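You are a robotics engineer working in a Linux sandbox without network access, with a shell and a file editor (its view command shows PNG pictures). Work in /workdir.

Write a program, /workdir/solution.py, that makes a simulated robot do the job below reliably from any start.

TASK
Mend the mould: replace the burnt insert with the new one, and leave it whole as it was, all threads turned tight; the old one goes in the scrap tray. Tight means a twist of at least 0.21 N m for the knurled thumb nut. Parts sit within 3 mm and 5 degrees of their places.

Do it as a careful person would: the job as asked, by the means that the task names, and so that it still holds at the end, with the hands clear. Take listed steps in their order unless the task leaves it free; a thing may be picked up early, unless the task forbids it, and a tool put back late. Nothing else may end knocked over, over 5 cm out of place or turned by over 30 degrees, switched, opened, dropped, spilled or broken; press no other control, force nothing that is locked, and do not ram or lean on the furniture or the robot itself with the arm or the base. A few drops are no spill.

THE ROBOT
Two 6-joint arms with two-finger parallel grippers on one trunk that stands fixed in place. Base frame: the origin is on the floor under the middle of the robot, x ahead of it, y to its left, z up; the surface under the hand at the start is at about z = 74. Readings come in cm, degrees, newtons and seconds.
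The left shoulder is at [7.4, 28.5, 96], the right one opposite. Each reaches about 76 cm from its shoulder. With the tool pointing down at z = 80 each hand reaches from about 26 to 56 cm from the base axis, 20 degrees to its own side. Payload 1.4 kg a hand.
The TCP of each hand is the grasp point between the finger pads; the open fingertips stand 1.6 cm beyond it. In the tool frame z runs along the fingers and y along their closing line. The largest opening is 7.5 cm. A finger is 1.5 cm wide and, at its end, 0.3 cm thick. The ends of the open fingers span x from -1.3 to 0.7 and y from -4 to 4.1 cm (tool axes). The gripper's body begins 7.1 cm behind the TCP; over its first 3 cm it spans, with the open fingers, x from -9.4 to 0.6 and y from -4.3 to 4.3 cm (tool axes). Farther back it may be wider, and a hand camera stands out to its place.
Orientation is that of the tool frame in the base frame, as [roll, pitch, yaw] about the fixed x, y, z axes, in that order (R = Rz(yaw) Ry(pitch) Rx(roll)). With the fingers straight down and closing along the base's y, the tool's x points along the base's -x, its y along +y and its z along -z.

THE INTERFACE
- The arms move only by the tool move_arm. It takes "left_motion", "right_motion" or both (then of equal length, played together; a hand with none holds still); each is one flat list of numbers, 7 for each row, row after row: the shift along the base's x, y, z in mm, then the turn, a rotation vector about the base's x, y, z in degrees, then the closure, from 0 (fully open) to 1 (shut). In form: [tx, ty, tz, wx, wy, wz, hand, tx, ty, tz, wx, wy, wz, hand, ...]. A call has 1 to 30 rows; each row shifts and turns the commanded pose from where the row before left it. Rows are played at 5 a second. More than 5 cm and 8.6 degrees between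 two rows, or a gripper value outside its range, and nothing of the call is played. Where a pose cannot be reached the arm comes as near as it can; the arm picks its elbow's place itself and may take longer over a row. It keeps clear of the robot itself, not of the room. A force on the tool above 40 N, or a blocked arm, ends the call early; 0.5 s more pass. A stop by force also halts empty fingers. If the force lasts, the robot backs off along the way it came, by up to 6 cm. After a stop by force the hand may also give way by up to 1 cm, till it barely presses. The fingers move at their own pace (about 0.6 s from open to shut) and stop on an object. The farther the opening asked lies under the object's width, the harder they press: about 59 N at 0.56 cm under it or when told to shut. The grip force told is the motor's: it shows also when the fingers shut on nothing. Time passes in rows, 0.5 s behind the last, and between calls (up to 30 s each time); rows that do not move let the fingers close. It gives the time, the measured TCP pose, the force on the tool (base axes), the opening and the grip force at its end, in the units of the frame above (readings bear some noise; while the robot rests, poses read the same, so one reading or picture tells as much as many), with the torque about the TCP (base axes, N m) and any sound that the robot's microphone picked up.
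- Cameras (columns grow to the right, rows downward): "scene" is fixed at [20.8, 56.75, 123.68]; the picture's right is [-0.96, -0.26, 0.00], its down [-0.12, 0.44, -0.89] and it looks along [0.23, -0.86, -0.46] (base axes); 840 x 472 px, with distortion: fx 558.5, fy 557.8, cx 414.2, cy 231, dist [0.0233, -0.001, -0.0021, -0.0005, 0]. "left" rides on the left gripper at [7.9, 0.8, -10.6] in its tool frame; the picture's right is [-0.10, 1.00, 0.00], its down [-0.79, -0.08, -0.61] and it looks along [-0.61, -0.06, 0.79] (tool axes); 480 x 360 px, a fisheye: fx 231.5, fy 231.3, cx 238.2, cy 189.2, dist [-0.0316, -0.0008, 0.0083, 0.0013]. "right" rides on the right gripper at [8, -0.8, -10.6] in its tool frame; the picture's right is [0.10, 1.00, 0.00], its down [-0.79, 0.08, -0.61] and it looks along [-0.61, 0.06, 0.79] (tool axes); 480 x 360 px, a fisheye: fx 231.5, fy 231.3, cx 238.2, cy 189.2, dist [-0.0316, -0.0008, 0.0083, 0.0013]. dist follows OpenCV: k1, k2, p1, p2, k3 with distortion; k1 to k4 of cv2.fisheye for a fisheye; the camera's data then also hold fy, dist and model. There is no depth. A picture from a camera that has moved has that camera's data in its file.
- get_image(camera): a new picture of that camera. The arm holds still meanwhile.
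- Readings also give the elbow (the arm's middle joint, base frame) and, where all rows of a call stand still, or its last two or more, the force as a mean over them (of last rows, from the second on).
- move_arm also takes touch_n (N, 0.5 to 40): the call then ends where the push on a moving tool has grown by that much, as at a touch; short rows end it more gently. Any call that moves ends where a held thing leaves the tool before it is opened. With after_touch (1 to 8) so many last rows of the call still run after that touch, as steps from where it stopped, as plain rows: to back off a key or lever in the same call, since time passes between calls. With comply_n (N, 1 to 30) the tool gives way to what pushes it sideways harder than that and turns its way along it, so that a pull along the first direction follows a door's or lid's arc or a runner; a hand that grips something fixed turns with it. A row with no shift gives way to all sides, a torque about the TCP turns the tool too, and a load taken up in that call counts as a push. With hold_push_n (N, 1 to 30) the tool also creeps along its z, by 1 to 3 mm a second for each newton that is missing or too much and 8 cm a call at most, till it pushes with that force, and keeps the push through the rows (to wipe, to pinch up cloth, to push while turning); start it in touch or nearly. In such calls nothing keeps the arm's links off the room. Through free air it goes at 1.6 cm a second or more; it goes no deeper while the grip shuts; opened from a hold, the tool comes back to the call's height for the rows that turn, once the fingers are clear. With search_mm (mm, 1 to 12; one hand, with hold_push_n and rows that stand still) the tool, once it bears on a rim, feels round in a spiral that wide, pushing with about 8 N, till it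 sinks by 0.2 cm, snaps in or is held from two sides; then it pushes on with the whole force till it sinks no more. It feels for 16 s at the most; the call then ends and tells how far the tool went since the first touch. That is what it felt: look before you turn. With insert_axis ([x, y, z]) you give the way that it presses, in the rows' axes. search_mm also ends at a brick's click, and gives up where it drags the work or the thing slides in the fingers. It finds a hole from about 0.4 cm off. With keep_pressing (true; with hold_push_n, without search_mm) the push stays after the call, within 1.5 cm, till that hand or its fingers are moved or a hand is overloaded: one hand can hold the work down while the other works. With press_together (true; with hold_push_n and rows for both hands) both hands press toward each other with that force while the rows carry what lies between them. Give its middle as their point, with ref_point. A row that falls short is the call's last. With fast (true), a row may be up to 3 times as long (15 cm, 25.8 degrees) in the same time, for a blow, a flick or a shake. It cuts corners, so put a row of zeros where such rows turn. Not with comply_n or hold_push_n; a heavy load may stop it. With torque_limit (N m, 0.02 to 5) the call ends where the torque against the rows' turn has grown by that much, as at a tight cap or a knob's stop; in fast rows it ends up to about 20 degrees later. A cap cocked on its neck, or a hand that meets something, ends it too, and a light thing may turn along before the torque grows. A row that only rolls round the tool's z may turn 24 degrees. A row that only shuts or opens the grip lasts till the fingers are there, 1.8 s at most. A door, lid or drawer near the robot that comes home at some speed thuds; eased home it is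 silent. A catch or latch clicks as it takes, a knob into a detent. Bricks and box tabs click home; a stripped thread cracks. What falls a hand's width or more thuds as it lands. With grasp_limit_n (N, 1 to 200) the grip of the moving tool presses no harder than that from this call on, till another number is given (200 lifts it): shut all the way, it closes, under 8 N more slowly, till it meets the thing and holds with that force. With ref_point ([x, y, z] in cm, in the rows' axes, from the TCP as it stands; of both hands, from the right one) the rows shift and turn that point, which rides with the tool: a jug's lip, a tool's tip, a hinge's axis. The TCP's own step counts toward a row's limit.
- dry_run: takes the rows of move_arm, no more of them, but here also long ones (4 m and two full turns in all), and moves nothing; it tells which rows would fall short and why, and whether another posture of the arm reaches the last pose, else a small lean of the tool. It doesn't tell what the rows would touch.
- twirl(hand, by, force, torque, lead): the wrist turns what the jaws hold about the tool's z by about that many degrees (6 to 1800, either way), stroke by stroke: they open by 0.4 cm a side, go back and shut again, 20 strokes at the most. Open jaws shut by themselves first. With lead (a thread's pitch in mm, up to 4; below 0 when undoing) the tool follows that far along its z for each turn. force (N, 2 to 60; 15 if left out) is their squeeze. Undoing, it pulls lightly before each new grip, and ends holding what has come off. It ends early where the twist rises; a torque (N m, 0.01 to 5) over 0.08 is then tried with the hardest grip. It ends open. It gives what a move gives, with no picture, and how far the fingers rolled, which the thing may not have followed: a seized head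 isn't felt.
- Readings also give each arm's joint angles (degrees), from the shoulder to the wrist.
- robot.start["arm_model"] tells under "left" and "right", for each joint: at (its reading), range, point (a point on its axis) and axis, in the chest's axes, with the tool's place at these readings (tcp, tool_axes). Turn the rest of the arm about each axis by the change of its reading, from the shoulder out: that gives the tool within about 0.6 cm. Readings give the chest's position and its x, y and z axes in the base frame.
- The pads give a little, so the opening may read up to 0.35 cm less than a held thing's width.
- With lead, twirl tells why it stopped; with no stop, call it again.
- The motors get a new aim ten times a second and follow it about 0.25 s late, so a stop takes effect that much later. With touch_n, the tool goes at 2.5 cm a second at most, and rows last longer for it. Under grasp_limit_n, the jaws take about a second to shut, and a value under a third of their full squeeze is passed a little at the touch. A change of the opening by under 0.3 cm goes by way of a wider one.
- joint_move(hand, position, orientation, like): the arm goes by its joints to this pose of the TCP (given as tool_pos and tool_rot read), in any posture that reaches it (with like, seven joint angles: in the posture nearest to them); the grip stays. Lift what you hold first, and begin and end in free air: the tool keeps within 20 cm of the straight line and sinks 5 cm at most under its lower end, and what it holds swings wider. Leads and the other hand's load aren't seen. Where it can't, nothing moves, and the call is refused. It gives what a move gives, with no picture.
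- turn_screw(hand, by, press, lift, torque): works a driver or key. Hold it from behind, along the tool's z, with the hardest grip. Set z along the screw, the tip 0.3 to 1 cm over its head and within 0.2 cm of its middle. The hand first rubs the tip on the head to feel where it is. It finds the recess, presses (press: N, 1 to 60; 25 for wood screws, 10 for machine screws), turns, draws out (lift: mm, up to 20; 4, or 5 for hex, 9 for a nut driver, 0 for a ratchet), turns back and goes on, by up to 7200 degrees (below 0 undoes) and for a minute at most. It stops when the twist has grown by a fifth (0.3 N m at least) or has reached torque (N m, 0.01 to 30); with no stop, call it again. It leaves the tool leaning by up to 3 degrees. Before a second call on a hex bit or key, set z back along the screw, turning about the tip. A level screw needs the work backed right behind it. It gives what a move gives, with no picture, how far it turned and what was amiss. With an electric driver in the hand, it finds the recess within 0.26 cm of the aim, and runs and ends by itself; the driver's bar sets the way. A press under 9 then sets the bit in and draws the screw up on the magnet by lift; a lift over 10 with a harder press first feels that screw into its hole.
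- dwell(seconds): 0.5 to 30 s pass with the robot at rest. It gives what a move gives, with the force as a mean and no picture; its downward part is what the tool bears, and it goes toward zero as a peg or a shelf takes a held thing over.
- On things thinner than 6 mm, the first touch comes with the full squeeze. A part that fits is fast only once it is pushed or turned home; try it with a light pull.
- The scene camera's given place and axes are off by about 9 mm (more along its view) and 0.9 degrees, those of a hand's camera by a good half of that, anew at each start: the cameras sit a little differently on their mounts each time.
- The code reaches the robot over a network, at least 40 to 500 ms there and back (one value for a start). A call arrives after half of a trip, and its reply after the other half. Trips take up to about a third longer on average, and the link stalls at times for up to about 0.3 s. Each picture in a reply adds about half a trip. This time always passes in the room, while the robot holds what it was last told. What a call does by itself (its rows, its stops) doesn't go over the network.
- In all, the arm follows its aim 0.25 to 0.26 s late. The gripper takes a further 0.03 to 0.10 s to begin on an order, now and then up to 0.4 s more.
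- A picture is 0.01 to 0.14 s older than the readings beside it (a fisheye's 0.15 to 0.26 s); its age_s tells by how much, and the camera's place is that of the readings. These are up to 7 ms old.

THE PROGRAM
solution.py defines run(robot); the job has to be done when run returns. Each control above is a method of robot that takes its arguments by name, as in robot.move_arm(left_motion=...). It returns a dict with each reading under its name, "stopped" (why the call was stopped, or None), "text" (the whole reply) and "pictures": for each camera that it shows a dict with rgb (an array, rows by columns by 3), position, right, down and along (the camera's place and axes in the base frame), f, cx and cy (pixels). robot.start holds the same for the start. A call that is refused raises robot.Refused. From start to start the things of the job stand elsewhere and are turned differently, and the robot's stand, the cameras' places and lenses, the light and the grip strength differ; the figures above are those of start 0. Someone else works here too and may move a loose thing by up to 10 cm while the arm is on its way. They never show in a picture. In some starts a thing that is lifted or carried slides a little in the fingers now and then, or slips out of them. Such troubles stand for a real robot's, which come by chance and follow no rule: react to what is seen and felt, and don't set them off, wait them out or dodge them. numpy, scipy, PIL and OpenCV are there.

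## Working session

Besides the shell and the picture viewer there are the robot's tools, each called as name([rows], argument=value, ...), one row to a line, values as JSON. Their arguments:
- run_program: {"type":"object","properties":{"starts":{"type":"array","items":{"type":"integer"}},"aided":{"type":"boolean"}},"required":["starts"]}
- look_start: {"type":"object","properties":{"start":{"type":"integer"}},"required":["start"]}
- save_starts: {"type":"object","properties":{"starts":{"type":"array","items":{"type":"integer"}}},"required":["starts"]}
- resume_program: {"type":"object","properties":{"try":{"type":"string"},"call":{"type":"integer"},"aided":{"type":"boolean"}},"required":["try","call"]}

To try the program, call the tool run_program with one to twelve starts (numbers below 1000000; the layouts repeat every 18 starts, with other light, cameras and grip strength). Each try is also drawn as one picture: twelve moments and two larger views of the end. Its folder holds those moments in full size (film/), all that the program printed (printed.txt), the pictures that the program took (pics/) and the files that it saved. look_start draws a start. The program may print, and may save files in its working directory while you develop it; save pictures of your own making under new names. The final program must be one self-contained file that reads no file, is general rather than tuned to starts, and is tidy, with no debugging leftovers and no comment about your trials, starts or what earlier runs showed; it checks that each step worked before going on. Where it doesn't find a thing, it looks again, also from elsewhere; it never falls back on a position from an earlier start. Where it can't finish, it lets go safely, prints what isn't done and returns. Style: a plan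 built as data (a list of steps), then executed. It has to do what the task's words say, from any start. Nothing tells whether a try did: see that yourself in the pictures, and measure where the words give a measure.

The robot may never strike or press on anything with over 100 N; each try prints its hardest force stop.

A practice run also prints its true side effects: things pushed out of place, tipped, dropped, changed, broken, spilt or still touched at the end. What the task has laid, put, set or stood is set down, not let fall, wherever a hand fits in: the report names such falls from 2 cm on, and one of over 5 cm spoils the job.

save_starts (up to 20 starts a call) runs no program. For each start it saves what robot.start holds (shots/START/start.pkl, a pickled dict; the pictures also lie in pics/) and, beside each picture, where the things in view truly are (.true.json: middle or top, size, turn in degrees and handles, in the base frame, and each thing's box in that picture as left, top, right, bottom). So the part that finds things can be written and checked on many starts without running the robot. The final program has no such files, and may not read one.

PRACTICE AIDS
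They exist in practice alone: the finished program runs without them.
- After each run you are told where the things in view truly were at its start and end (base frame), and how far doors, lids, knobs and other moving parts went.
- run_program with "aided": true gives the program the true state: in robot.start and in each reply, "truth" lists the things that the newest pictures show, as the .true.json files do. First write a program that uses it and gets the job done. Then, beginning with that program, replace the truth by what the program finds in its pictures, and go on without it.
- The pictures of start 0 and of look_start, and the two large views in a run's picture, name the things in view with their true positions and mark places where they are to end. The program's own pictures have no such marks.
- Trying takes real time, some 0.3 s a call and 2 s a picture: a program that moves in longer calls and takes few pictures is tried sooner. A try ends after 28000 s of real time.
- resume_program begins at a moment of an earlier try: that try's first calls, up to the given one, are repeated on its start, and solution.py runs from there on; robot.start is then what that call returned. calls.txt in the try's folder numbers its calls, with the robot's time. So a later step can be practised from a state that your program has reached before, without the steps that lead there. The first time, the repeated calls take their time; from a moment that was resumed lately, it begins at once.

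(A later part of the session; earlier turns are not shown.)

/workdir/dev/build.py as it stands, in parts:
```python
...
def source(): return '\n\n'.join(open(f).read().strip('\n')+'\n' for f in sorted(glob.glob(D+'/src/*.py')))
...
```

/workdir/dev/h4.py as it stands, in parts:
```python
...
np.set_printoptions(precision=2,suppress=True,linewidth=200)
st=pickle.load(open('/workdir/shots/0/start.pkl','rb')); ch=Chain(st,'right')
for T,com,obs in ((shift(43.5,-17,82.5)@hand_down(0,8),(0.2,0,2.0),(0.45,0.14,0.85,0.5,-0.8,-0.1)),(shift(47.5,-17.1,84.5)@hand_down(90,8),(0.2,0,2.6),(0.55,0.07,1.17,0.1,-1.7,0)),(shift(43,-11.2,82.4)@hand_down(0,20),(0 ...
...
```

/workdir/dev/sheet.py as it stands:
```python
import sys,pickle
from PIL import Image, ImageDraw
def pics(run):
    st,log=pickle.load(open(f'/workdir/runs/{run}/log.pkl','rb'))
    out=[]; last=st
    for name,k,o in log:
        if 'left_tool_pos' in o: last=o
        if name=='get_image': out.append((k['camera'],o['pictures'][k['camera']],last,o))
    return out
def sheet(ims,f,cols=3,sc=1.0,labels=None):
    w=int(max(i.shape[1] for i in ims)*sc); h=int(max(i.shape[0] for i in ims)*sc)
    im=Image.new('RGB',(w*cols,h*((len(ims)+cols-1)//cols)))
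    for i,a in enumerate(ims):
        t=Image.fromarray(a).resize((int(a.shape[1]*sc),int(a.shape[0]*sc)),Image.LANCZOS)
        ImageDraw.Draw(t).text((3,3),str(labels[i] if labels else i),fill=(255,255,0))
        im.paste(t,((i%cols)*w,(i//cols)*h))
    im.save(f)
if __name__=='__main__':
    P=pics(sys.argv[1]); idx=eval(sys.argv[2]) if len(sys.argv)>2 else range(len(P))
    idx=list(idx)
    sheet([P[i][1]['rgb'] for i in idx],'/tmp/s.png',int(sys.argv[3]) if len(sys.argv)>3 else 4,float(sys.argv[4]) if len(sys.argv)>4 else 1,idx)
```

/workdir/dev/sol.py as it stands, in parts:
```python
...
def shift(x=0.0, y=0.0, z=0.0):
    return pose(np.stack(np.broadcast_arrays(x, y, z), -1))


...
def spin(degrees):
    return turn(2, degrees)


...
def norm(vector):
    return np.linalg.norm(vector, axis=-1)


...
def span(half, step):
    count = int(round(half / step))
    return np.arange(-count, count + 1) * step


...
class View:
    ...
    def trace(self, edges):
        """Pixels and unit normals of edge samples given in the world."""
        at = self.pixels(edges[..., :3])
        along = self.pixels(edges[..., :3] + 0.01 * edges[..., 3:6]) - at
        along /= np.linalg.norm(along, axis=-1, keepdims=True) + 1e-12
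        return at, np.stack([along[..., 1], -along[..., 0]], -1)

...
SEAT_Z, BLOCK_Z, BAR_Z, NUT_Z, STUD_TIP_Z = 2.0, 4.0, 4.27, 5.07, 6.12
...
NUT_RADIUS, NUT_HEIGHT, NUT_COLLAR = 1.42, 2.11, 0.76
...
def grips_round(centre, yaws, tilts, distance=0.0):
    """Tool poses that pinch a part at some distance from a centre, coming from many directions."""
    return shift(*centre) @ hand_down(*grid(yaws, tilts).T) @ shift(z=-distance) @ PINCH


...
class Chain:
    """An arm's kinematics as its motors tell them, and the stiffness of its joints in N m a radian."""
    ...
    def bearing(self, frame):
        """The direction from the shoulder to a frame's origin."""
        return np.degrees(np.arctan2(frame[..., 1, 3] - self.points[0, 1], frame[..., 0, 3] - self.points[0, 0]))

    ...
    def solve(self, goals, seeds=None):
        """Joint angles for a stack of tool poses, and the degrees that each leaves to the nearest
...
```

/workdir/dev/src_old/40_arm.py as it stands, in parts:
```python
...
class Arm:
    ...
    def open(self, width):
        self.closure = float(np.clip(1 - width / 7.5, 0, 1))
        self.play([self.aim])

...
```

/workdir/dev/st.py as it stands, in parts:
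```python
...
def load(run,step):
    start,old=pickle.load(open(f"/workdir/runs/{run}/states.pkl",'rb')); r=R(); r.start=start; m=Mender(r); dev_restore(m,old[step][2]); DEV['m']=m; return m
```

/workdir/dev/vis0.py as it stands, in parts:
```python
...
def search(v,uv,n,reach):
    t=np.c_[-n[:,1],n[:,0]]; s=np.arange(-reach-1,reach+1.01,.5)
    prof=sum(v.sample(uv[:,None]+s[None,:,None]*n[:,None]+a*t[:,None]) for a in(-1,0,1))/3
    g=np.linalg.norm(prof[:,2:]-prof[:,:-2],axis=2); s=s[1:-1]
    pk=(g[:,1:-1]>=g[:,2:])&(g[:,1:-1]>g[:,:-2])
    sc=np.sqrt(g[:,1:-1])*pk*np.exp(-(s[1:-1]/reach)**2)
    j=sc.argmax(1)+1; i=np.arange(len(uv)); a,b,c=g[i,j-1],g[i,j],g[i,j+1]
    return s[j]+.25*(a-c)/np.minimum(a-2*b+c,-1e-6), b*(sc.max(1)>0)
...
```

```bash
cd /workdir/dev; cat tv.sh; cat ov.py sh.py st.py mock.py build.py ed.py; ls ../runs | tr '\n' ' ' | head -c 3000
```

```text
#!/bin/bash
# tv.sh RUN FROMCALL TOCALL [width]: compact trace
awk -v a=$2 -v b=$3 '{c=substr($2,2)+0; if(c>=a&&c<=b)print}' /workdir/runs/$1/trace.txt | sed -E 's/ +/ /g; s/\[ /[/g; s/ \]/]/g; s/(^|[ [-])0\./\1./g; s/ [0-9.]+s$//; s/\[(left nut|right nut|new insert|burnt insert|clamp bar|scrap tray) true/[T/; s/^ ?[0-9.]+ //' | cut -c1-${4:-200}
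"""overlay: python3 ov.py RUN "[calls]" name crop scale -> /tmp/s.png"""
import build,sys,pickle,json; exec(build.source())
from sh import picmap
from PIL import Image
from sheet import sheet
def getview(run,c,M=None):
    M=M or picmap(run); f=M[c]; j=json.load(open(f[:-4]+'.json')); j['rgb']=np.array(Image.open(f).convert('RGB')); v=View(j)
    v.eye,poses=pickle.load(open(f'/workdir/runs/{run}/views.pkl','rb'))[c]; return v,poses
SH={'mould':MOULD,'clamp bar':BAR,'right nut':NUT,'left nut':NUT,'insert':INSERT,'new insert':INSERT,'burnt insert':BURNT,'scrap tray':TRAY}
if __name__=='__main__':
    run=sys.argv[1]; x0,y0,x1,y1=eval(sys.argv[4]); k=int(sys.argv[5]); ims=[]; cs=eval(sys.argv[2])
    for c in cs:
        v,poses=getview(run,c); im=cv2.resize(v.rgb[y0:y1,x0:x1].astype(np.uint8),None,fx=k,fy=k,interpolation=cv2.INTER_CUBIC)
        for n,P in poses:
            if sys.argv[3] in n or sys.argv[3]=='all':
                for p in v.pixels(moved(P,SH[n].visible(P,v.eye[:3,3]))[:,:3]): cv2.circle(im,tuple(np.round((p-(x0,y0)+.5)*k-.5).astype(int).tolist()),1,(255,0,255),-1)
        ims.append(im)
    sheet(ims,'/tmp/s.png',min(len(ims),int(sys.argv[6]) if len(sys.argv)>6 else 3),1,cs)
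import sys,glob,pickle,numpy as np
from PIL import Image
from sheet import sheet
def picmap(run):
    st,log=pickle.load(open(f'/workdir/runs/{run}/log.pkl','rb'))
    fs=sorted((f for f in glob.glob(f'/workdir/runs/{run}/pics/*.png') if not f.split('/')[-1].startswith('000_')),key=lambda f:int(f.split('/')[-1].split('_')[0]))
    n0=st.get('n0',0); calls=[n0+i+1 for i,(c,k,o) in enumerate(log) if c=='get_image']
    return dict(zip(calls[::-1],fs[::-1]))
if __name__=='__main__':
    run=sys.argv[1]; idx=eval(sys.argv[2]); M=picmap(run)
    ims=[np.array(Image.open(M[i]).convert('RGB')) for i in idx]
    if len(sys.argv)>5: x0,y0,x1,y1=eval(sys.argv[5]); ims=[i[y0:y1,x0:x1] for i in ims]
    sheet(ims,'/tmp/s.png',int(sys.argv[3]) if len(sys.argv)>3 else 3,float(sys.argv[4]) if len(sys.argv)>4 else 1,list(idx))
import build,pickle,sys,time,json,glob; exec(build.source()); exec(open('x_dev.py').read())
class R:
    Refused=RuntimeError
def load(run,step):
    start,old=pickle.load(open(f"/workdir/runs/{run}/states.pkl",'rb')); r=R(); r.start=start; m=Mender(r); dev_restore(m,old[step][2]); DEV['m']=m; return m
"""Offline smoke test: ideal perception, crude contact. python3 mock.py "[0,3]" """
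import build,pickle,sys,time,json,glob; exec(build.source())
np.set_printoptions(precision=2,suppress=True,linewidth=200)
class V: sure=hold_seen=True
class R:
    class Refused(Exception): pass
    def __init__(s,st):
        s.start=st; s.r={k:v for k,v in st.items() if k!='pictures'}; s.cmd={}; s.t=0; s.n=0; s.thing=None; s.turn={}
    def move_arm(s,fast=False,**k):
        (key,rows),=k.items(); side=key[:-7]; arm=s.m.arms[side=='left']; rows=np.array(rows).reshape(-1,7); c=s.cmd.get(side,arm.reading)
        assert len(rows)<=30 and norm(rows[:,:3]).max()<=(150 if fast else 50) and norm(rows[:,3:6]).max()<=(25.8 if fast else 8.6)
        for x in rows: c=nudged(c,np.r_[x[:3]/10,x[3:6]])
        s.cmd[side]=c; q,sl=arm.chain.solve(c[None]); s.t+=.2*len(rows)+.8; s.n+=1
        T=c; o=(1-rows[-1,6])*7.5; th=s.thing; tw=.03
        if sl[0]<-50: print('   unreachable aim',c[:3,3],q)
        if th and o<th.shape.width and th.shape is NUT and th.fitted|(arm.load is None):
            s.turn[th]=s.turn.get(th,0)+rows[:,5].sum()
            if s.turn[th]<0: tw=min(-s.turn[th]*.015,.5); s.turn[th]=max(s.turn[th],-33)
        if arm.load:
            g,rise=arm.chain.yielding(q,apply(arm.hold,arm.load.shape.middle)); T=arm.chain.forward(q-g*arm.load.shape.weight)[0][0]
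            P=T@arm.hold; H=s.m.scene.mould.pose@arm.load.home; at=norm(P[:2,3]-H[:2,3])<1.5
            floor=H[2,3]+(.76 if arm.load.shape is NUT else 0) if at else 74+.4*(norm(P[:2,3]-s.m.scene.tray.pose[:2,3])<5)
            if P[2,3]<floor and not arm.load.fitted: T=arm.chain.forward(q-g*(arm.load.shape.weight-(floor-P[2,3])/rise))[0][0]
            if arm.load.shape is NUT and arm.load.fitted and s.turn.get(th,0)<2180: T=arm.reading
        s.r[side+'_tool_pos']=T[:3,3]; s.r[side+'_tool_rot']=Rotation.from_matrix(T[:3,:3]).as_euler('xyz',degrees=True)
        j=np.array(s.r[side+'_joint angles']); j[arm.chain.used]=q[0]; s.r[side+'_joint angles']=j
        s.r['time_s']=s.t; s.r[side+'_width']=max(o,th.shape.width-.05) if th else o; s.r[side+'_wrist_torque']=[0,0,tw]
        return dict(s.r,stopped=None,text='')
def look(self,arm):
    if arm.load: arm.load.pose=arm.tool@arm.hold
    return V()
Worker.look=look; Scene.locate=lambda *a:True; Scene.vacant=lambda *a:True
Scene.measure_rise=lambda s,v,t:np.r_[0,0,max(r.turn.get(t,0),0)/360*PITCH,0,0,0]
_c=Worker.clasp
def clasp(self,arm,thing,*a): r.thing=thing; _c(self,arm,thing,*a)
Worker.clasp=clasp
import os; os.chdir('/tmp'); exec(open('/workdir/dev/x_dev.py').read().replace('_look','_look2').replace('def look(','def look2(').replace('Worker.look=look','Worker.look=look2')); V.eye=None
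for s in eval(sys.argv[1]):
    st=pickle.load(open(f'/workdir/shots/{s}/start.pkl','rb')); r=R(st); r.m=m=Mender(r); sc=m.scene; T={}
    for f in glob.glob(f'/workdir/shots/{s}/**/*.true.json',recursive=True):
        d=json.load(open(f)); d=d if isinstance(d,list) else d['things']
        for t in d:
            if t['name']!='insert' or t['centre'][2]<77: T[t['name']]=t
    if 'insert' not in T or 'scrap tray' not in T: print(s,'incomplete'); continue
    P=lambda t:shift(*t['centre'][:2],74)@spin(t['yaw']+90)
    sc.set_mould(P(T['clamp bar'])); sc.burnt.home=sc.spare.home=sc.inserts.pop(1).home; sc.put_home(sc.burnt)
    sc.spare.pose=P(T['insert']); sc.tray.pose=P(T['scrap tray']); F=Heights.FLOOR; my=sc.mould.pose[1,3]
    sc.bare=(F[...,0]>17)&(F[...,0]<sc.mould.pose[0,3]+(20 if s in(15,3,10,17) else 14))&(F[...,1]>my-42)&(F[...,1]<47)|(F[...,0]>17)&(F[...,0]<72)&(F[...,1]>my+18)&(F[...,1]<47); sc.bare&=norm(F[...,:2]-(25.5,my+25))>2.3
    t=time.time(); out=[]; DEV['m']=m; DEV['f']=open('/tmp/trace.txt','w')
    for step in PLAN[1:]:
        ok=carry_out(m,step); out.append(f"{ok}:{r.t:.0f}")
        if not ok: break
    print(s,*out,r.n,f"{time.time()-t:.0f}s")
import glob,sys,os
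D=os.path.dirname(os.path.abspath(__file__))
def source(): return '\n\n'.join(open(f).read().strip('\n')+'\n' for f in sorted(glob.glob(D+'/src/*.py')))
if __name__=='__main__':
    s=source(); open(D+'/sol.py','w').write(s)
    for f in sys.argv[1:]: s+='\n\n'+open(f).read()
    open(D+'/../solution.py','w').write(s)
import sys
def rep(f,a,b,n=1):
    p='/workdir/dev/'+f; s=open(p).read()
    assert s.count(a)>=1,(f,a[:60],'missing')
    assert n==0 or s.count(a)==n,(f,a[:60],s.count(a))
    open(p,'w').write(s.replace(a,b))
def between(f,a,b,new):
    p='/workdir/dev/'+f; s=open(p).read()
    i=s.index(a); j=s.index(b,i+1) if b else len(s)
    open(p,'w').write(s[:i]+new+s[j:])
002_start0 003_start0 003_start1 003_start11 003_start13 003_start2 003_start3 003_start6 003_start7 003_start8 003_start9 004_start0 005_start0 006_start0 007_start0 008_start0 008_start1 009_start0 009_start3 009_start7 010_start0 010_start15 010_start3 010_start7 011_start0 011_start3 011_start7 012_start0 012_start10 012_start15 012_start16 012_start3 012_start7 013_start109 013_start110 013_start112 013_start113 013_start114 013_start116 013_start117 013_start119 013_start120 013_start121 013_start122 013_start125 014_start126 014_start127 014_start128 014_start130 014_start131 014_start132 014_start133 014_start134 014_start137 014_start138 014_start139 014_start142 
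```

```bash
cd /workdir/dev; ./tv.sh 014_start138 95 124 200 | head -60
```

```text
c95 locate -> True right nut:1.00/60 [T [36.6, -28.8, 75.0] yaw -57.0 tilt 0 est-true [-.03 .01 .04] lean .1]
c95 look r [36.44 -28.57 81.76] yaw 108 tilt 9 .96/304 [.05 -.03 -.03 -.17 -.01 -.03]
c97 look r [35.12 -27.9 88.66] yaw 4 tilt 11 .92/342 [-.08 .08 -.07 .06 .12 .19]
c99 look r [35.34 -28.3 86.55] yaw 53 tilt 12 .91/222 [-.06 -.02 -.07 .09 .19 .03]
c101 look r [35.23 -27.86 86.47] yaw -46 tilt 12 .96/245 [-.02 .06 -.05 -.01 -.05 .11]
c101 DROP right nut 3 [36.26 -28.13 76.47] [95, 97, 99, 101] [('knurled thumb nut', [36.6, -28.8, 75.0], -57.0, 0)]
c101 swing_for -> right tilt 10 -52..113
c104 look r [48.72 1.55 81.48] yaw 112 tilt 10 None [. . . . . .]
c104 TROUBLE the way leads out of the right arm's reach
c104 route -> clamp bar right cost .0 direct True from [47.48 -11.75 82.04] yaw 89 tilt 8 to [47.48 -11.75 82.04] yaw 89 tilt 8
c104 approach clamp bar
c105 TROUBLE the way leads out of the right arm's reach
c105 recover 
c106 !! ["right hand out of reach, approached as far as the arm can: row 4 (row 4: the arm can't take that pose from this posture; short by .9 cm and .0 degrees)"]
c106 TROUBLE the right arm could not reach its goal
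c106 route -> burnt insert right cost .0 direct True from [43.5 -11.43 80.01] yaw -1 tilt 8 to [43.5 -11.43 80.01] yaw -1 tilt 8
c106 approach burnt insert
c107 TROUBLE the way leads out of the right arm's reach
c107 recover 
c108 !! ['right hand out of reach, approached as far as the arm can: row 5 (row 5: joint 4 at its end (1 is at the shoulder); short by .9 cm and .0 degrees)']
c108 TROUBLE the right arm could not reach its goal
c108 route -> new insert right cost .0 direct True from [42.68 -32.93 77.99] yaw 87 tilt 8 to [42.68 -32.93 77.99] yaw 87 tilt 8
c108 approach new insert
c111 look r [42.44 -32.85 80.46] yaw 87 tilt 8 .91/72 [-.07 .15 .09 .09 .15 .23]
c111 locate -> True new insert:0.82/45 [T [43.0, -32.7, 76.0] yaw -2.0 tilt 0 est-true [-.03 .03 -.03] lean .1]
c114 settle -> miss [.05 -.01 .32 .17 -.2 -.19] lead [.18 .08 .95 .2 -1. -.01]
c115 look r [42.58 -33.13 80.82] yaw 87 tilt 8 .88/78 [-. -.16 -.03 -.03 .07 -.09]
c115 locate -> True new insert:0.84/46 [T [43.0, -32.7, 76.0] yaw -2.0 tilt 0 est-true [-.02 .06 -.05] lean .1]
c117 settle -> miss [-.07 .06 -.03 .01 -.12 .14] lead [.22 .15 .98 .25 -1. .11]
c118 look r [42.73 -32.94 81.19] yaw 88 tilt 8 .94/102 [.01 .06 .01 .04 .02 .06]
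c118 locate -> True new insert:0.93/51 [T [43.0, -32.7, 76.0] yaw -2.0 tilt 0 est-true [-.02 .06 -.05] lean .2]
c119 approach -> miss [.01 -.08 .04 -.03 -.43 -.16]
c120 clasp -> w 3.16 44.0N [T [43.0, -32.7, 76.0] yaw -2.0 tilt 0 est-true [-.02 .06 -.05] lean .2]
c122 look r [42.51 -33.06 79.5] yaw 88 tilt 8 None [. . . . . .] hold True [-. .03 -.01 .14 -.16 .11] [T [42.8, -32.9, 77.5] yaw -2.0 tilt 1 est-true [-.04 .07 .04] lean .9]
c122 lift -> True [T [42.8, -32.9, 77.5] yaw -2.0 tilt 1 est-true [-.04 .07 .04] lean .9]
c122 TROUBLE the way leads out of the right arm's reach
c122 recover 
c122 set_down new insert [44. -34. 74.] yaw 88 tilt -0
c123 play -> lag [.7 -.15 1.65 -.31 -2.57 .14] yaw 88 z 81.88 F [. . -3.4] T .01 w 3.16
c124 look r [43.93 -34.81 81.73] yaw 88 tilt 8 None [. . . . . .] hold True [.01 -.02 -.02 .3 .03 -.07] [T [44.3, -34.5, 79.8] yaw -2.0 tilt 1 est-true [-.08 -.09 -.02] lean .6]
```

```bash
cd /workdir/dev; cat > /tmp/a.py <<'E'
import pickle,numpy as np
np.set_printoptions(precision=1,suppress=True,linewidth=200)
st,log=pickle.load(open('/workdir/runs/014_start138/log.pkl','rb'))
for i in range(100,111):
    c,k,o=log[i]
    print(i+1,c,len(k.get('right_motion',[]))//7,o.get('right_tool_pos'),o.get('right_tool_rot'),o.get('right_joint angles'),o.get('right_contact_force'),o['stopped'])
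print(st['arm_model']['right'])
E
python3 /tmp/a.py | cut -c1-900
```

```text
101 get_image 0 None None None None None
102 move_arm 1 [35.52, -28.7, 86.6] [179.1, 14.4, 133.5] [2.0, 7.6, 0.0, 122.3, 39.8, 100.2, 47.5] [0.0, 0.9, -0.6] None
103 move_arm 24 [48.33, 1.61, 81.7] [-178.7, 8.6, -68.0] [38.8, 74.8, 0.0, 21.6, 79.9, 82.1, -72.9] [-2.7, -2.5, 0.1] None
104 get_image 0 None None None None None
105 move_arm 1 [47.96, 1.46, 81.56] [-179.9, 8.3, -69.2] [38.9, 77.7, 0.0, 15.9, 83.6, 82.2, -71.7] [-4.1, -3.5, 4.8] None
106 move_arm 6 [47.9, 1.36, 81.64] [-180.0, 8.2, -69.3] [38.9, 76.4, 0.0, 18.5, 82.6, 82.2, -71.7] [0.0, 0.0, -1.9] None
107 move_arm 1 [47.97, 1.42, 81.72] [-179.9, 8.3, -69.3] [38.9, 77.7, 0.0, 15.5, 84.0, 82.2, -71.6] [0.7, -0.1, 0.2] None
108 move_arm 6 [48.01, 1.4, 84.94] [-178.1, 8.8, -68.9] [38.8, 75.0, 0.0, 13.7, 86.8, 82.2, -71.8] [-0.7, -0.5, 0.5] None
109 move_arm 1 [48.0, 1.39, 84.91] [-178.1, 8.8, -68.9] [38.8, 75.0, 0.0, 13.7, 86.8, 82.2, -71.8] [1.0, -0.3, 0.2] None
110 move_arm 15 [42.68, -33.65, 80.56] [179.9, 6.2, -92.9] [-1.6, 31.1, 0.0, 105.4, 43.5, 83.8, -88.7] [0.2, -0.2, 0.5] None
111 get_image 0 None None None None None
{'at': [15.6, 12.61, 0.0, 90.37, 76.63, 89.57, 15.67], 'range': [[-148.0, 173.0], [-88.0, 118.0], [0.0, 0.0], [2.0, 175.0], [-88.0, 88.0], [2.0, 178.0], [-118.0, 118.0]], 'point': [[6.0, -30.0, -4.09], [7.93, -29.46, 0.0], [7.93, -29.46, 0.0], [13.48, -27.91, 25.76], [37.77, -21.13, 26.11], [41.62, -20.06, 18.73], [37.84, -21.09, 15.18]], 'axis': [[0.0, 0.0, 1.0], [-0.2689, 0.9632, 0.0], [0.0, 0.0, 0.0], [-0.2689, 0.9632, 0.0], [-0.2689, 0.9632, 0.0], [-0.9632, -0.2689, -0.0068], [0.0045, 0.009, -1.0]], 'slides': [False, False, False, False, False, False, False], 'tcp': [33.49, -20.96, 2.06], 'tool_axes': [[-1.0,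 0.0012, -0.0045], [0.0012, 1.0, 0.009], [0.0045, 0.009, -1.0]]}
```

```bash
cd /workdir/dev; ./tv.sh 014_start133 215 232 170 | head -40; echo; ./tv.sh 014_start139 200 212 170 | head -20; cat x_drop.py | head -70
```

```text
c215 settle -> miss [.06 .07 .09 .24 .01 -.05] lead [.03 .03 .04 .12 . -.02]
c216 locate -> False right nut:0.36/21 
c216 measure_rise -> None right nut:0.00/0 
c216 look r [33.28 8.56 81.08] yaw -17 tilt 8 .87/119 [-.08 .07 -.04 -.03 .02 .04] right nut:0.00/0
c216 locate -> True new insert:0.92/66 [T [32.6, 7.8, 76.0] yaw 75.0 tilt 0 est-true [.07 -.04 .] lean .1]
c217 approach -> miss [.04 -.06 -.01 -.08 -.14 -.18]
c218 clasp -> w 3.18 40.8N [T [32.6, 7.8, 76.0] yaw 75.0 tilt 0 est-true [.07 -.04 .] lean .1]
c220 locate -> False right nut:0.29/16 
c220 measure_rise -> None right nut:0.00/0 
c220 look r [33.31 8.6 80.46] yaw -18 tilt 8 .83/109 [-.04 . -.03 .02 .01 .14] hold True [-.03 .05 -.03 .17 .03 -.02] [T [32.7, 7.8, 78.4] yaw 75.0 tilt 0 est-true [-.04 
c220 lift -> True [T [32.7, 7.8, 78.4] yaw 75.0 tilt 0 est-true [-.04 .03 .07] lean .3]
c223 !! ['right hand out of reach, approached as far as the arm can: row 1 (row 1: joint 4 at its end (1 is at the shoulder); short by .4 cm and 1.0 degrees)']
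c223 TROUBLE the right arm could not reach its goal
c223 recover 
c223 set_down new insert [32. 8. 74.] yaw 162 tilt -0
c224 !! ['right hand out of reach, approached as far as the arm can: row 1 (row 1: joint 4 at its end (1 is at the shoulder); short by 1.1 cm and 1.0 degrees)']
c224 TROUBLE the right arm could not reach its goal
c224 STEP 2 take the hands away
c224 recover 
c224 set_down new insert [32. 8. 74.] yaw 162 tilt -0
c225 !! ['right hand out of reach, approached as far as the arm can: row 1 (row 1: joint 4 at its end (1 is at the shoulder); short by .9 cm and 1.0 degrees)']
c225 TROUBLE the right arm could not reach its goal
c225 recover 
c225 set_down new insert [32. 8. 74.] yaw 161 tilt -0
c226 !! ['right hand out of reach, approached as far as the arm can: row 2 (row 2: joint 4 at its end (1 is at the shoulder); short by 2.0 cm and 3.0 degrees)']
c226 TROUBLE the right arm could not reach its goal
c226 recover 
c226 set_down new insert [32. 8. 74.] yaw 162 tilt -0
c227 !! ['right hand out of reach, approached as far as the arm can: row 1 (row 1: joint 4 at its end (1 is at the shoulder); short by .8 cm and 1.0 degrees)']
c227 TROUBLE the right arm could not reach its goal
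c227 recover 
c227 set_down new insert [32. 8. 74.] yaw 162 tilt -0
c228 !! ['right hand out of reach, approached as far as the arm can: row 1 (row 1: joint 4 at its end (1 is at the shoulder); short by .9 cm and 1.0 degrees)']
c228 TROUBLE the right arm could not reach its goal
c228 recover 
c228 set_down new insert [32. 8. 74.] yaw 162 tilt -0
c229 !! ['right hand out of reach, approached as far as the arm can: row 1 (row 1: joint 4 at its end (1 is at the shoulder); short by 1.7 cm and 2.0 degrees)']
c229 TROUBLE the right arm could not reach its goal
c229 recover 
c229 set_down new insert [32. 8. 74.] yaw 161 tilt -0

c200 settle -> miss [.02 -.02 .09 .06 .08 -.05] lead [.01 -.01 .04 .03 .04 -.03]
c201 measure_rise -> None left nut:0.00/0 
c201 look r [33.32 -1.19 80.98] yaw -41 tilt 8 .80/163 [-.03 .1 -.04 . .08 .06] left nut:0.00/0
c201 locate -> True new insert:0.95/62 [T [33.0, -1.9, 76.0] yaw 51.0 tilt 0 est-true [.15 -.03 -.09] lean .1]
c202 approach -> miss [.02 .05 -.13 -.04 -.12 -.08]
c203 clasp -> w 3.17 49.9N [T [33.0, -1.9, 76.0] yaw 51.0 tilt 0 est-true [.15 -.03 -.09] lean .1]
c205 measure_rise -> None left nut:0.00/0 
c205 look r [33.26 -1.25 80.22] yaw -41 tilt 8 .82/136 [-.02 -.04 -.03 -.07 .1 .05] hold True [-.04 .06 -.01 -.06 -.14 .47] [T [33.0, -1.9, 78.2] yaw 50.0 tilt 0 est-true
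c205 lift -> True [T [33.0, -1.9, 78.2] yaw 50.0 tilt 0 est-true [.11 -.01 -.09] lean .2]
c205 TROUBLE the way leads out of the right arm's reach
c205 recover 
c205 set_down new insert [32. -2. 74.] yaw 139 tilt -0
c207 measure_rise -> None left nut:0.00/0 
c207 look r [32. -2.01 82.57] yaw -41 tilt 8 .78/166 [.06 -.06 -.04 -.02 .01 -.12] hold True [.01 -.04 -.02 -.02 -.01 -.39] [T [31.7, -2.7, 80.5] yaw 50.0 tilt 0 est-true
c209 lower -> [0] -.13 off [.25 .06 -.13 .29 -.44 -.13] F [-.5 -.8 -.5]
c211 measure_rise -> None left nut:0.00/0 
c211 look r [32.06 -1.99 80.9] yaw -41 tilt 8 .81/159 [-.07 .18 .05 .08 -.03 .13] left nut:0.00/0
c211 locate -> True new insert:0.89/57 [T [31.9, -2.6, 76.0] yaw 50.0 tilt 0 est-true [.16 .03 -.05] lean .1]
c211 STEP 2 take the hands away
c211 recover 
# ---- experiment: drop things in many places and photograph the outcome
def drop_at(m,arm,frame,tag):
    thing=arm.load
    m.travel(arm,frame@inverse(arm.hold)); arm.settle(frame@inverse(arm.hold))
    arm.carry(None); arm.play([thing.shape.width+1.5]); arm.play([arm.aim]*4)
    place=frame[:3,3]; thing.pose=None; thing.fitted=False
    arm.play(arm.aims(shift(z=3.2)@arm.tool),1.0); m.look(arm); n=[DEV['n']]
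    for dz,dyaw in((15,0),(12.5,50),(12.5,-50)):
        try:
            g=shift(place[0]-1,place[1],TABLE_Z+dz); g=g@hand_down(arm.chain.bearing(g)+dyaw,12)
            if arm.slack(g[None])[0]<3: continue
            m.travel(arm,g); m.look(arm); n.append(DEV['n'])
        except Trouble: pass
    tr('DROP',thing.name,tag,place,n,[(t['name'],t['centre'],t['yaw'],t['tilt']) for t in DEV['truth'] if 'centre' in t and norm(np.array(t['centre'][:2])-place[:2])<14 and t['name']==({'right nut':'knurled thumb nut','left nut':'knurled thumb nut','new insert':'insert'}).get(thing.name,thing.name) and not(t['name']=='insert' and t['tilt']==0 and abs(t['centre'][2]-78)<.1)])
    DEV.setdefault('drops',[]).append((thing.name,tag,place,n))
    pickle.dump(DEV['drops'],open('drops.pkl','wb'))
def exp_steps(m):
    rng=np.random.default_rng(int(abs(m.link.robot.start['right_tool_pos'][0]*1000))); sc=m.scene
    def nutdrop(arm):
        nut=arm.load; M=sc.mould.pose; k=rng.integers(6); home=M@nut.home; yaw=spin(heading(nut.pose)-heading(M)); e=np.sign(nut.home[1,3])
        off=[(.1,0,1.6),(.3,.25,2.8),(-11,e*4,-.5),(-11,e*4,-2.6),(-6,0,2.6),(-1.8,e*1,2.6)][k]
        drop_at(m,arm,home@shift(*off)@yaw,k)
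    m.park=nutdrop
    for name in('right nut','left nut'):
        try: m.unscrew(name)
        except Trouble: pass
    del m.park
    for thing in(sc.bar,sc.burnt,sc.spare):
        try:
            k=rng.integers(6)
            if thing is sc.bar: goal=sc.mould.pose@thing.home@shift([.1,-1.0,-3.2,-5.5,-7,-8.5][k],rng.normal()*.3,[2.4,3.6,3.6,3.6,3.6,3.6][k])@spin(rng.normal()*2*(k>0))
            elif thing is sc.burnt: goal=sc.mould.pose@thing.home@shift([-.25,-.6,-1.5,-2.8,-4.2,-5.5][k],rng.normal()*.4,[2.6,3.8,3.8,3.8,3.8,3.8][k])@spin(rng.normal()*4)
            else: goal=shift(*thing.pose[:2,3],TABLE_Z+5)@spin(heading(thing.pose))@turn(k%2,[0,0,40,40,-25,-40][k])
            leg,_=m.route(thing,thing.pose); thing.pose=leg.source; m.take(leg.arm,thing,leg.grip)
            if thing is sc.bar and abs(wrap(heading(goal)-heading(thing.pose)))>90: goal=goal@spin(180)
            drop_at(m,leg.arm,goal,k)
        except Trouble as t:
            try: m.recover()
            except Trouble: pass
PLAN[1:-1]=[Step('drop things',exp_steps,())]
```

```bash
cd /workdir/dev; ls ../runs/013_start116 | head -20; cat slips.py | head -40; tail -5 ../runs/013_start116/printed.txt | cut -c1-250
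```

```text
calls.txt
film
film.png
log.pkl
pics
printed.txt
solution.py
states.pkl
trace.txt
views.pkl
import pickle,sys,glob,numpy as np
for d in sorted(glob.glob('/workdir/runs/0[1-9]*')):
    try: start,log=pickle.load(open(d+'/log.pkl','rb'))
    except Exception: continue
    for i,(c,k,r) in enumerate(log):
        if r.get('stopped') and 'left the tool' in r['stopped']:
            side='left' if 'left_motion' in k else 'right'
            j=i-1
            while log[j][2].get(side+'_grip_force',99)>10: j-=1
            j+=1
            while side+'_grip_force' not in log[j][2]: j+=1
            g=log[j][2]
            print(d[-12:],i+1,'t since grasp %.1f'%(r['time_s']-g['time_s']),'from',g[side+'_tool_pos'],'at',r[side+'_tool_pos'],'w',g[side+'_width'],r[side+'_width'],r['stopped'][:20],[l for l in r['text'].split('\n') if 'sound' in l or 'thud' in l])
Trying to screw the left nut tight: no hand can move the left nut from where it is.
Trying to screw the left nut tight: no hand can move the left nut from where it is.
Trying to screw the left nut tight: no hand can move the left nut from where it is.
Trying to screw the left nut tight: no hand can move the left nut from where it is.
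FAILED at screw the left nut tight
```

```bash
cd /workdir/dev; grep -h "slipped" ../runs/01[234]*/trace.txt | head -20; grep -l "slipped" ../runs/01[234]*/trace.txt | tr '\n' ' '; grep -h "DROP" ../runs/014*/trace.txt | sed -E 's/ +/ /g' | cut -c1-190 | head -60
```

```text
 543.7 c242 TROUBLE the clamp bar slipped out of the fingers
 610.6 c234 TROUBLE the clamp bar slipped out of the fingers
 516.5 c211     TROUBLE the new insert slipped out of the fingers
 620.7 c232   TROUBLE the new insert slipped out of the fingers
 710.2 c269   TROUBLE the clamp bar slipped out of the fingers
 553.5 c246 TROUBLE the clamp bar slipped out of the fingers
 410.6 c181 TROUBLE the clamp bar slipped out of the fingers
 444.9 c185 TROUBLE the clamp bar slipped out of the fingers
../runs/012_start16/trace.txt ../runs/013_start109/trace.txt ../runs/013_start114/trace.txt ../runs/013_start116/trace.txt ../runs/013_start117/trace.txt ../runs/014_start132/trace.txt ../runs/014_start134/trace.txt  212.7 c101 DROP right nut 1 [ 47.87 -29.45 81.87] [95, 97, 99, 101] [('knurled thumb nut', [48.4, -29.0, 80.5], -47.0, 52)]
 375.2 c165 DROP left nut 1 [47.68 -3.85 81.87] [159, 161, 163, 165] []
 428.1 c191 DROP clamp bar 2 [ 44.28 -17.27 81.87] [185, 187, 189, 191] [('clamp bar', [44.2, -17.3, 82.0], -89.0, 0)]
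 218.4 c101 DROP right nut 2 [ 36.41 -27.71 78.57] [95, 97, 99, 101] [('knurled thumb nut', [36.7, -28.8, 75.0], -55.0, 0)]
 380.9 c165 DROP left nut 1 [47.91 2.07 81.87] [159, 161, 163, 165] []
 424.0 c187 DROP clamp bar 1 [ 46.52 -10.68 81.87] [181, 183, 185, 187] [('clamp bar', [46.3, -11.8, 82.1], -89.0, 2)]
 488.4 c217 DROP new insert 2 [ 37.94 -32.4 79. ] [211, 213, 215, 217] [('insert', [38.5, -33.3, 76.0], 38.0, 0)]
 224.6 c101 DROP right nut 0 [ 48.04 -19.34 80.67] [95, 97, 99, 101] [('knurled thumb nut', [47.5, -19.8, 80.9], -56.0, 0)]
 399.6 c168 DROP left nut 0 [46.81 6.23 80.67] [162, 164, 166, 168] [('knurled thumb nut', [51.9, 6.6, 77.0], -95.0, 180)]
 452.7 c193 DROP clamp bar 0 [47.43 -6.7 80.67] [187, 189, 191, 193] [('clamp bar', [47.6, -6.5, 82.1], -90.0, 0)]
 504.3 c216 DROP burnt insert 4 [40.03 -6.91 79.8 ] [210, 212, 214, 216] [('burnt insert', [36.4, -5.4, 76.3], -99.0, 90)]
 555.0 c239 DROP new insert 5 [ 34.99 -30.76 79. ] [233, 235, 237, 239] [('insert', [33.3, -30.5, 76.0], 74.0, 0)]
 228.8 c103 DROP right nut 5 [ 46.03 -20.36 81.67] [97, 99, 101, 103] [('knurled thumb nut', [44.4, -20.9, 77.5], -90.0, 90)]
 395.8 c167 DROP left nut 2 [35.57 9.83 78.57] [161, 163, 165, 167] [('knurled thumb nut', [36.4, 9.9, 75.0], -52.0, 0)]
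 456.0 c195 DROP clamp bar 1 [46.27 -6.88 81.87] [189, 191, 193, 195] [('clamp bar', [46.0, -7.3, 82.0], -93.0, 0)]
 225.2 c102 DROP right nut 1 [ 48.18 -20.11 81.87] [96, 98, 100, 102] [('knurled thumb nut', [57.4, -16.3, 75.5], -99.0, 90)]
 392.6 c166 DROP left nut 3 [36.19 8.96 76.47] [160, 162, 164, 166] [('knurled thumb nut', [36.4, 10.0, 75.0], -57.0, 0)]
 447.6 c191 DROP clamp bar 2 [44.37 -7.13 81.87] [185, 187, 189, 191] [('clamp bar', [44.3, -6.6, 82.0], -90.0, 0)]
 541.5 c227 DROP new insert 3 [ 34.97 -25.84 79. ] [221, 223, 225, 227] [('insert', [34.8, -24.3, 76.0], 162.0, 0)]
 221.5 c104 DROP right nut 2 [ 36.2 -17.98 78.57] [98, 100, 102, 104] [('knurled thumb nut', [36.6, -19.1, 75.0], -48.0, 0)]
 387.3 c170 DROP left nut 4 [42.13 11.44 81.67] [164, 166, 168, 170] [('knurled thumb nut', [41.5, 10.7, 77.0], -54.0, 0)]
 506.8 c225 DROP new insert 4 [ 51.56 -25.3 79. ] [219, 221, 223, 225] [('insert', [52.0, -24.5, 76.0], -158.0, 0)]
 242.2 c101 DROP right nut 4 [ 41.23 -14.38 81.67] [95, 97, 99, 101] [('knurled thumb nut', [41.5, -14.9, 77.0], -55.0, 0)]
 419.7 c165 DROP left nut 2 [37.56 15.42 78.57] [159, 161, 163, 165] [('knurled thumb nut', [36.4, 14.8, 75.0], -59.0, 0)]
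 468.5 c188 DROP clamp bar 0 [47.9 -1.79 80.67] [182, 184, 186, 188] [('clamp bar', [47.5, -2.1, 80.3], -90.0, 0)]
 517.6 c211 DROP burnt insert 4 [40.51 -1.42 79.8 ] [205, 207, 209, 211] [('burnt insert', [36.7, -1.8, 76.3], -67.0, 90)]
 235.8 c103 DROP right nut 0 [ 48.18 -24.3 80.67] [97, 99, 101, 103] [('knurled thumb nut', [52.6, -25.0, 77.0], -134.0, 180)]
 426.0 c177 DROP left nut 5 [44.93 2.17 81.67] [171, 173, 175, 177] [('knurled thumb nut', [44.3, 1.9, 77.5], -90.0, 90)]
 491.2 c206 DROP burnt insert 5 [ 38.83 -11.75 79.8 ] [200, 202, 204, 206] [('burnt insert', [35.1, -14.7, 75.6], 35.0, 90)]
 531.2 c227 DROP new insert 0 [ 43.17 -33.7 79. ] [221, 223, 225, 227] [('insert', [42.1, -34.0, 76.0], 64.0, 0)]
 220.4 c102 DROP right nut 1 [ 47.82 -24.42 81.87] [96, 98, 100, 102] []
 394.0 c170 DROP left nut 2 [36.46 4.91 78.57] [164, 166, 168, 170] [('knurled thumb nut', [36.3, 4.9, 75.0], 24.0, 0)]
 437.8 c192 DROP clamp bar 4 [ 40.49 -11.84 81.87] [186, 188, 190, 192] [('clamp bar', [33.6, -12.2, 75.2], -88.0, 108)]
 472.4 c213 DROP burnt insert 0 [ 44.14 -12.05 78.6 ] [207, 209, 211, 213] [('burnt insert', [44.4, -12.0, 78.0], -90.0, 0)]
 517.2 c236 DROP new insert 2 [ 28.21 -23.87 79. ] [230, 232, 234, 236] [('insert', [26.6, -23.5, 76.0], 148.0, 0)]
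 249.5 c101 DROP right nut 3 [ 36.26 -28.13 76.47] [95, 97, 99, 101] [('knurled thumb nut', [36.6, -28.8, 75.0], -57.0, 0)]
 220.8 c101 DROP right nut 1 [ 47.65 -14.31 81.87] [95, 97, 99, 101] [('knurled thumb nut', [48.4, -13.8, 80.4], -51.0, 53)]
 387.1 c165 DROP left nut 1 [48.39 11.28 81.87] [159, 161, 163, 165] []
 438.3 c189 DROP clamp bar 1 [46.71 -1.59 81.87] [183, 185, 187, 189] [('clamp bar', [46.0, -1.7, 82.0], -87.0, 0)]
 213.9 c102 DROP right nut 5 [ 44.6 -25.86 81.67] [96, 98, 100, 102] [('knurled thumb nut', [42.1, -26.1, 77.0], -119.0, 180)]
 401.3 c181 DROP left nut 5 [46.41 1.69 81.67] [175, 177, 179, 181] [('knurled thumb nut', [43.8, 2.0, 77.3], -84.0, 48)]
 449.6 c204 DROP clamp bar 1 [ 46.28 -12.51 81.87] [198, 200, 202, 204] [('clamp bar', [46.0, -12.5, 82.0], -93.0, 0)]
 518.2 c236 DROP new insert 1 [ 36.97 -17.93 79. ] [230, 232, 234, 236] [('insert', [37.5, -18.4, 76.0], 87.0, 0)]
```

```bash
cd /workdir/dev; python3 slips.py | cut -c1-200 | head; cat > /tmp/a.py <<'E'
import pickle,numpy as np,glob
# true slide of held things relative to the tool reading between consecutive looks with the same grip
from scipy.spatial.transform import Rotation as R
for d in sorted(glob.glob('/workdir/runs/013*')):
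    st,log=pickle.load(open(d+'/log.pkl','rb'))
    print(d[-3:], end=' ')
    L=[l for l in open(d+'/trace.txt') if 'hold True' in l and 'nut true' in l]
    import re
    out=[]
    for l in L:
        m=re.search(r'hold True \[([^\]]*)\].*tilt (\d+) est-true \[([^\]]*)\]',l)
        h=np.array(m.group(1).split(),float); e=np.array(m.group(3).split(),float)
        if np.linalg.norm(h[:3])>.2 or int(m.group(2))>2 or np.linalg.norm(e)>.25: out.append((l.split()[1],h[[0,2,4]].tolist(),int(m.group(2)),e.tolist()))
    print(len(L),out[:4])
E
python3 /tmp/a.py | cut -c1-330
```

```text
/012_start16 242 t since grasp 2.9 from [27.78, -13.77, 77.69] at [28.16, -13.54, 80.6] w 1.19 0.38 stopped in row 12 (r []
013_start109 234 t since grasp 3.4 from [29.78, -18.36, 78.08] at [30.27, -18.11, 81.0] w 1.2 0.39 stopped in row 13 (r []
013_start114 211 t since grasp 37.6 from [52.72, -25.31, 78.34] at [46.51, -1.48, 81.74] w 3.19 2.33 stopped in row 4 (ri []
013_start116 232 t since grasp 10.5 from [36.55, -29.4, 77.95] at [39.88, -33.92, 83.84] w 3.16 2.39 stopped in row 26 (r []
013_start116 269 t since grasp 7.8 from [26.31, -11.04, 77.89] at [45.62, -11.61, 86.67] w 1.19 0.36 stopped in row 14 (r []
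013_start117 246 t since grasp 3.3 from [31.93, -13.25, 77.88] at [32.57, -13.01, 80.88] w 1.19 0.34 stopped in row 13 (r []
014_start134 185 t since grasp 3.0 from [47.65, -11.8, 82.22] at [48.16, -11.57, 86.67] w 1.2 0.36 stopped in row 11 (r []
109 25 [('c91', [0.0, -0.02, 0.06], 0, [-0.09, -0.3, -0.02]), ('c118', [-0.22, -0.16, -0.0], 0, [0.05, 0.07, -0.14])]
110 23 [('c151', [-0.0, -0.02, 0.05], 0, [0.17, 0.14, -0.16])]
112 29 [('c270', [-0.05, 0.51, 0.94], 2, [-0.12, -0.2, -0.21]), ('c272', [-0.27, 0.22, -6.02], 2, [0.4, -0.12, -0.35]), ('c274', [-0.01, -0.05, 0.01], 2, [0.13, 0.33, -0.34]), ('c276', [0.01, -0.0, -0.0], 3, [0.15, 0.3, -0.36])]
113 20 []
114 6 []
116 6 [('c162', [0.01, 0.0, -0.08], 1, [-0.09, 0.3, 0.08])]
117 20 []
119 24 [('c369', [0.01, -0.04, -0.12], 0, [0.23, 0.15, -0.01]), ('c372', [-0.02, 0.04, 0.18], 1, [-0.14, -0.09, -0.23])]
120 21 [('c91', [-0.01, -0.02, 0.14], 0, [-0.18, 0.17, -0.11]), ('c159', [-0.03, 0.02, 0.35], 0, [0.25, 0.13, -0.0])]
121 6 [('c148', [-0.19, -0.09, 0.21], 0, [0.01, 0.01, 0.03])]
122 21 [('c150', [-0.0, -0.01, 0.06], 1, [0.13, 0.16, -0.15])]
125 21 [('c166', [-0.14, -0.15, 0.03], 0, [0.03, 0.15, -0.07]), ('c294', [0.05, -0.02, -0.16], 1, [0.02, 0.27, -0.03]), ('c380', [-0.1, -0.14, 0.09], 1, [0.01, 0.24, -0.23]), ('c383', [0.02, 0.04, -0.2], 0, [-0.06, -0.17, -0.18])]
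```

```bash
cd /workdir/dev; cat > /tmp/a.py <<'E'
import build,pickle; exec(build.source())
st=pickle.load(open('/workdir/shots/0/start.pkl','rb'))
ch={s:Chain(st,s) for s in('left','right')}
yaws=span(180,5)
for P in [(47.5,-4.2),(47.5,.8),(47.5,5.8),(47.5,10.8),(52.5,-4.2),(47.5,-29.8),(47.5,-14.8),(52.5,-29.8)]:
    for s,c in ch.items():
        out=[]
        for t in (10,15,20,25,30,35):
            g=grips_round((0,0,NUT_HEIGHT-.65),[0],[t])[0]
            home=shift(*P,74+NUT_Z); fr=home@spin(c.bearing(home)+yaws)@g
            r=[]
            for m in (24,36,45):
                q,sl=c.solve(fr); q2,sl2=c.solve(shift(z=4)@fr)
                ok=(sl>-50)&(sl2>-50)&(q[:,2]>m)&(q2[:,2]>m-4)&(np.minimum(q-c.low,c.high-q)[:,[0,1,3,4,5]].min(1)>3)
                r.append(max(ok.sum()-1,0)*5)
            out.append(f"{t}:{r[0]}/{r[1]}/{r[2]}")
        if any(not o.endswith(':0/0/0') for o in out): print(P,s,*out)
E
PYTHONPATH=.:$PYTHONPATH python3 /tmp/a.py
```

```text
(47.5, -4.2) left 10:0/0/0 15:50/0/0 20:120/100/70 25:140/130/110 30:140/140/130 35:150/140/130
(47.5, -4.2) right 10:220/220/220 15:220/220/220 20:210/210/210 25:200/200/190 30:190/190/190 35:180/180/180
(47.5, 0.8) left 10:220/220/0 15:190/190/150 20:180/180/160 25:180/180/160 30:170/170/160 35:170/170/160
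(47.5, 0.8) right 10:140/0/0 15:160/140/100 20:170/160/140 25:170/160/150 30:170/160/150 35:160/160/150
(47.5, 5.8) left 10:220/220/220 15:220/220/220 20:210/210/210 25:200/200/200 30:190/190/190 35:190/190/190
(47.5, 5.8) right 10:0/0/0 15:0/0/0 20:90/70/10 25:120/110/90 30:130/120/110 35:140/130/120
(47.5, 10.8) left 10:220/220/220 15:220/220/220 20:210/210/210 25:210/210/210 30:200/200/200 35:200/200/200
(47.5, 10.8) right 10:0/0/0 15:0/0/0 20:0/0/0 25:30/0/0 30:80/70/50 35:100/90/80
(52.5, -4.2) left 10:0/0/0 15:0/0/0 20:0/0/0 25:50/30/0 30:90/80/60 35:110/100/90
(52.5, -4.2) right 10:0/0/0 15:90/50/0 20:130/120/90 25:150/140/120 30:150/140/130 35:150/150/140
(47.5, -29.8) right 10:220/220/220 15:220/220/220 20:210/210/210 25:210/210/210 30:200/200/200 35:200/200/200
(47.5, -14.8) left 10:0/0/0 15:0/0/0 20:0/0/0 25:0/0/0 30:0/0/0 35:60/50/30
(47.5, -14.8) right 10:220/220/220 15:220/220/220 20:210/210/210 25:210/210/210 30:200/200/200 35:200/200/200
(52.5, -29.8) right 10:220/220/220 15:220/220/220 20:210/210/210 25:210/210/210 30:200/200/200 35:200/200/200
```

```bash
cd /workdir/dev; grep -n "locate -> True.*clamp bar" ../runs/013_start110/trace.txt | sed -E 's/ +/ /g' | cut -c1-170 | head; grep "look.*clamp bar true" ../runs/013_start110/trace.txt | sed -E 's/ +/ /g' | cut -c1-60 | head -20
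```

```text
123: 394.1 c171 locate -> True clamp bar:0.85/86 [clamp bar true [30.3, -7.2, 76.0] yaw -90.0 tilt 0 est-true [ 0. 0.45 -0.14] lean 0.4]
191: 535.3 c234 locate -> True clamp bar:0.88/91 [clamp bar true [30.3, -7.2, 76.0] yaw -90.0 tilt 0 est-true [ 0.03 0.08 -0.06] lean 0.0]
194: 538.6 c236 locate -> True clamp bar:0.91/95 [clamp bar true [30.3, -7.2, 76.0] yaw -90.0 tilt 0 est-true [ 0.04 0.09 -0.07] lean 0.1]
 384.0 c165 look r [47.52 -6.71 85.18] yaw 93 tilt 8 0.90/23
 387.5 c167 look r [30.13 -8.31 81.92] yaw 93 tilt 8 0.97/32
 547.9 c240 look r [30.27 -7.76 79.98] yaw 93 tilt 8 0.96/28
 551.6 c242 look r [47.48 -6.56 86.06] yaw 93 tilt 8 0.87/25
 554.9 c244 look r [47.51 -6.81 84.44] yaw 93 tilt 8 0.82/22
 557.5 c246 look r [47.48 -6.76 83.65] yaw 93 tilt 8 0.79/23
 563.5 c249 look r [47.54 -6.74 82.54] yaw 93 tilt 8 0.82/23
 569.1 c251 look r [47.46 -6.81 82.17] yaw 93 tilt 8 0.82/23
 573.6 c253 look r [47.41 -6.94 82.16] yaw 93 tilt 9 0.79/22
 584.8 c258 look r [47.58 -7.46 84.73] yaw 93 tilt 10 0.88/2
 588.1 c260 look r [47.58 -7.02 84.56] yaw 93 tilt 8 0.83/23
 591.5 c262 look r [47.42 -6.81 84.45] yaw 93 tilt 9 0.86/24
 597.7 c265 look r [47.5 -7.5 84.53] yaw 93 tilt 10 0.87/245
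 600.2 c267 look r [47.45 -7.54 84.23] yaw 93 tilt 10 0.84/2
 608.4 c271 look r [47.47 -6.9 82.1 ] yaw 93 tilt 9 0.82/236
```

```bash
cd /workdir/dev; python3 ov.py 013_start110 "[236,244]" bar "(100,0,380,360)" 2 2
```

```text
(no output)
```

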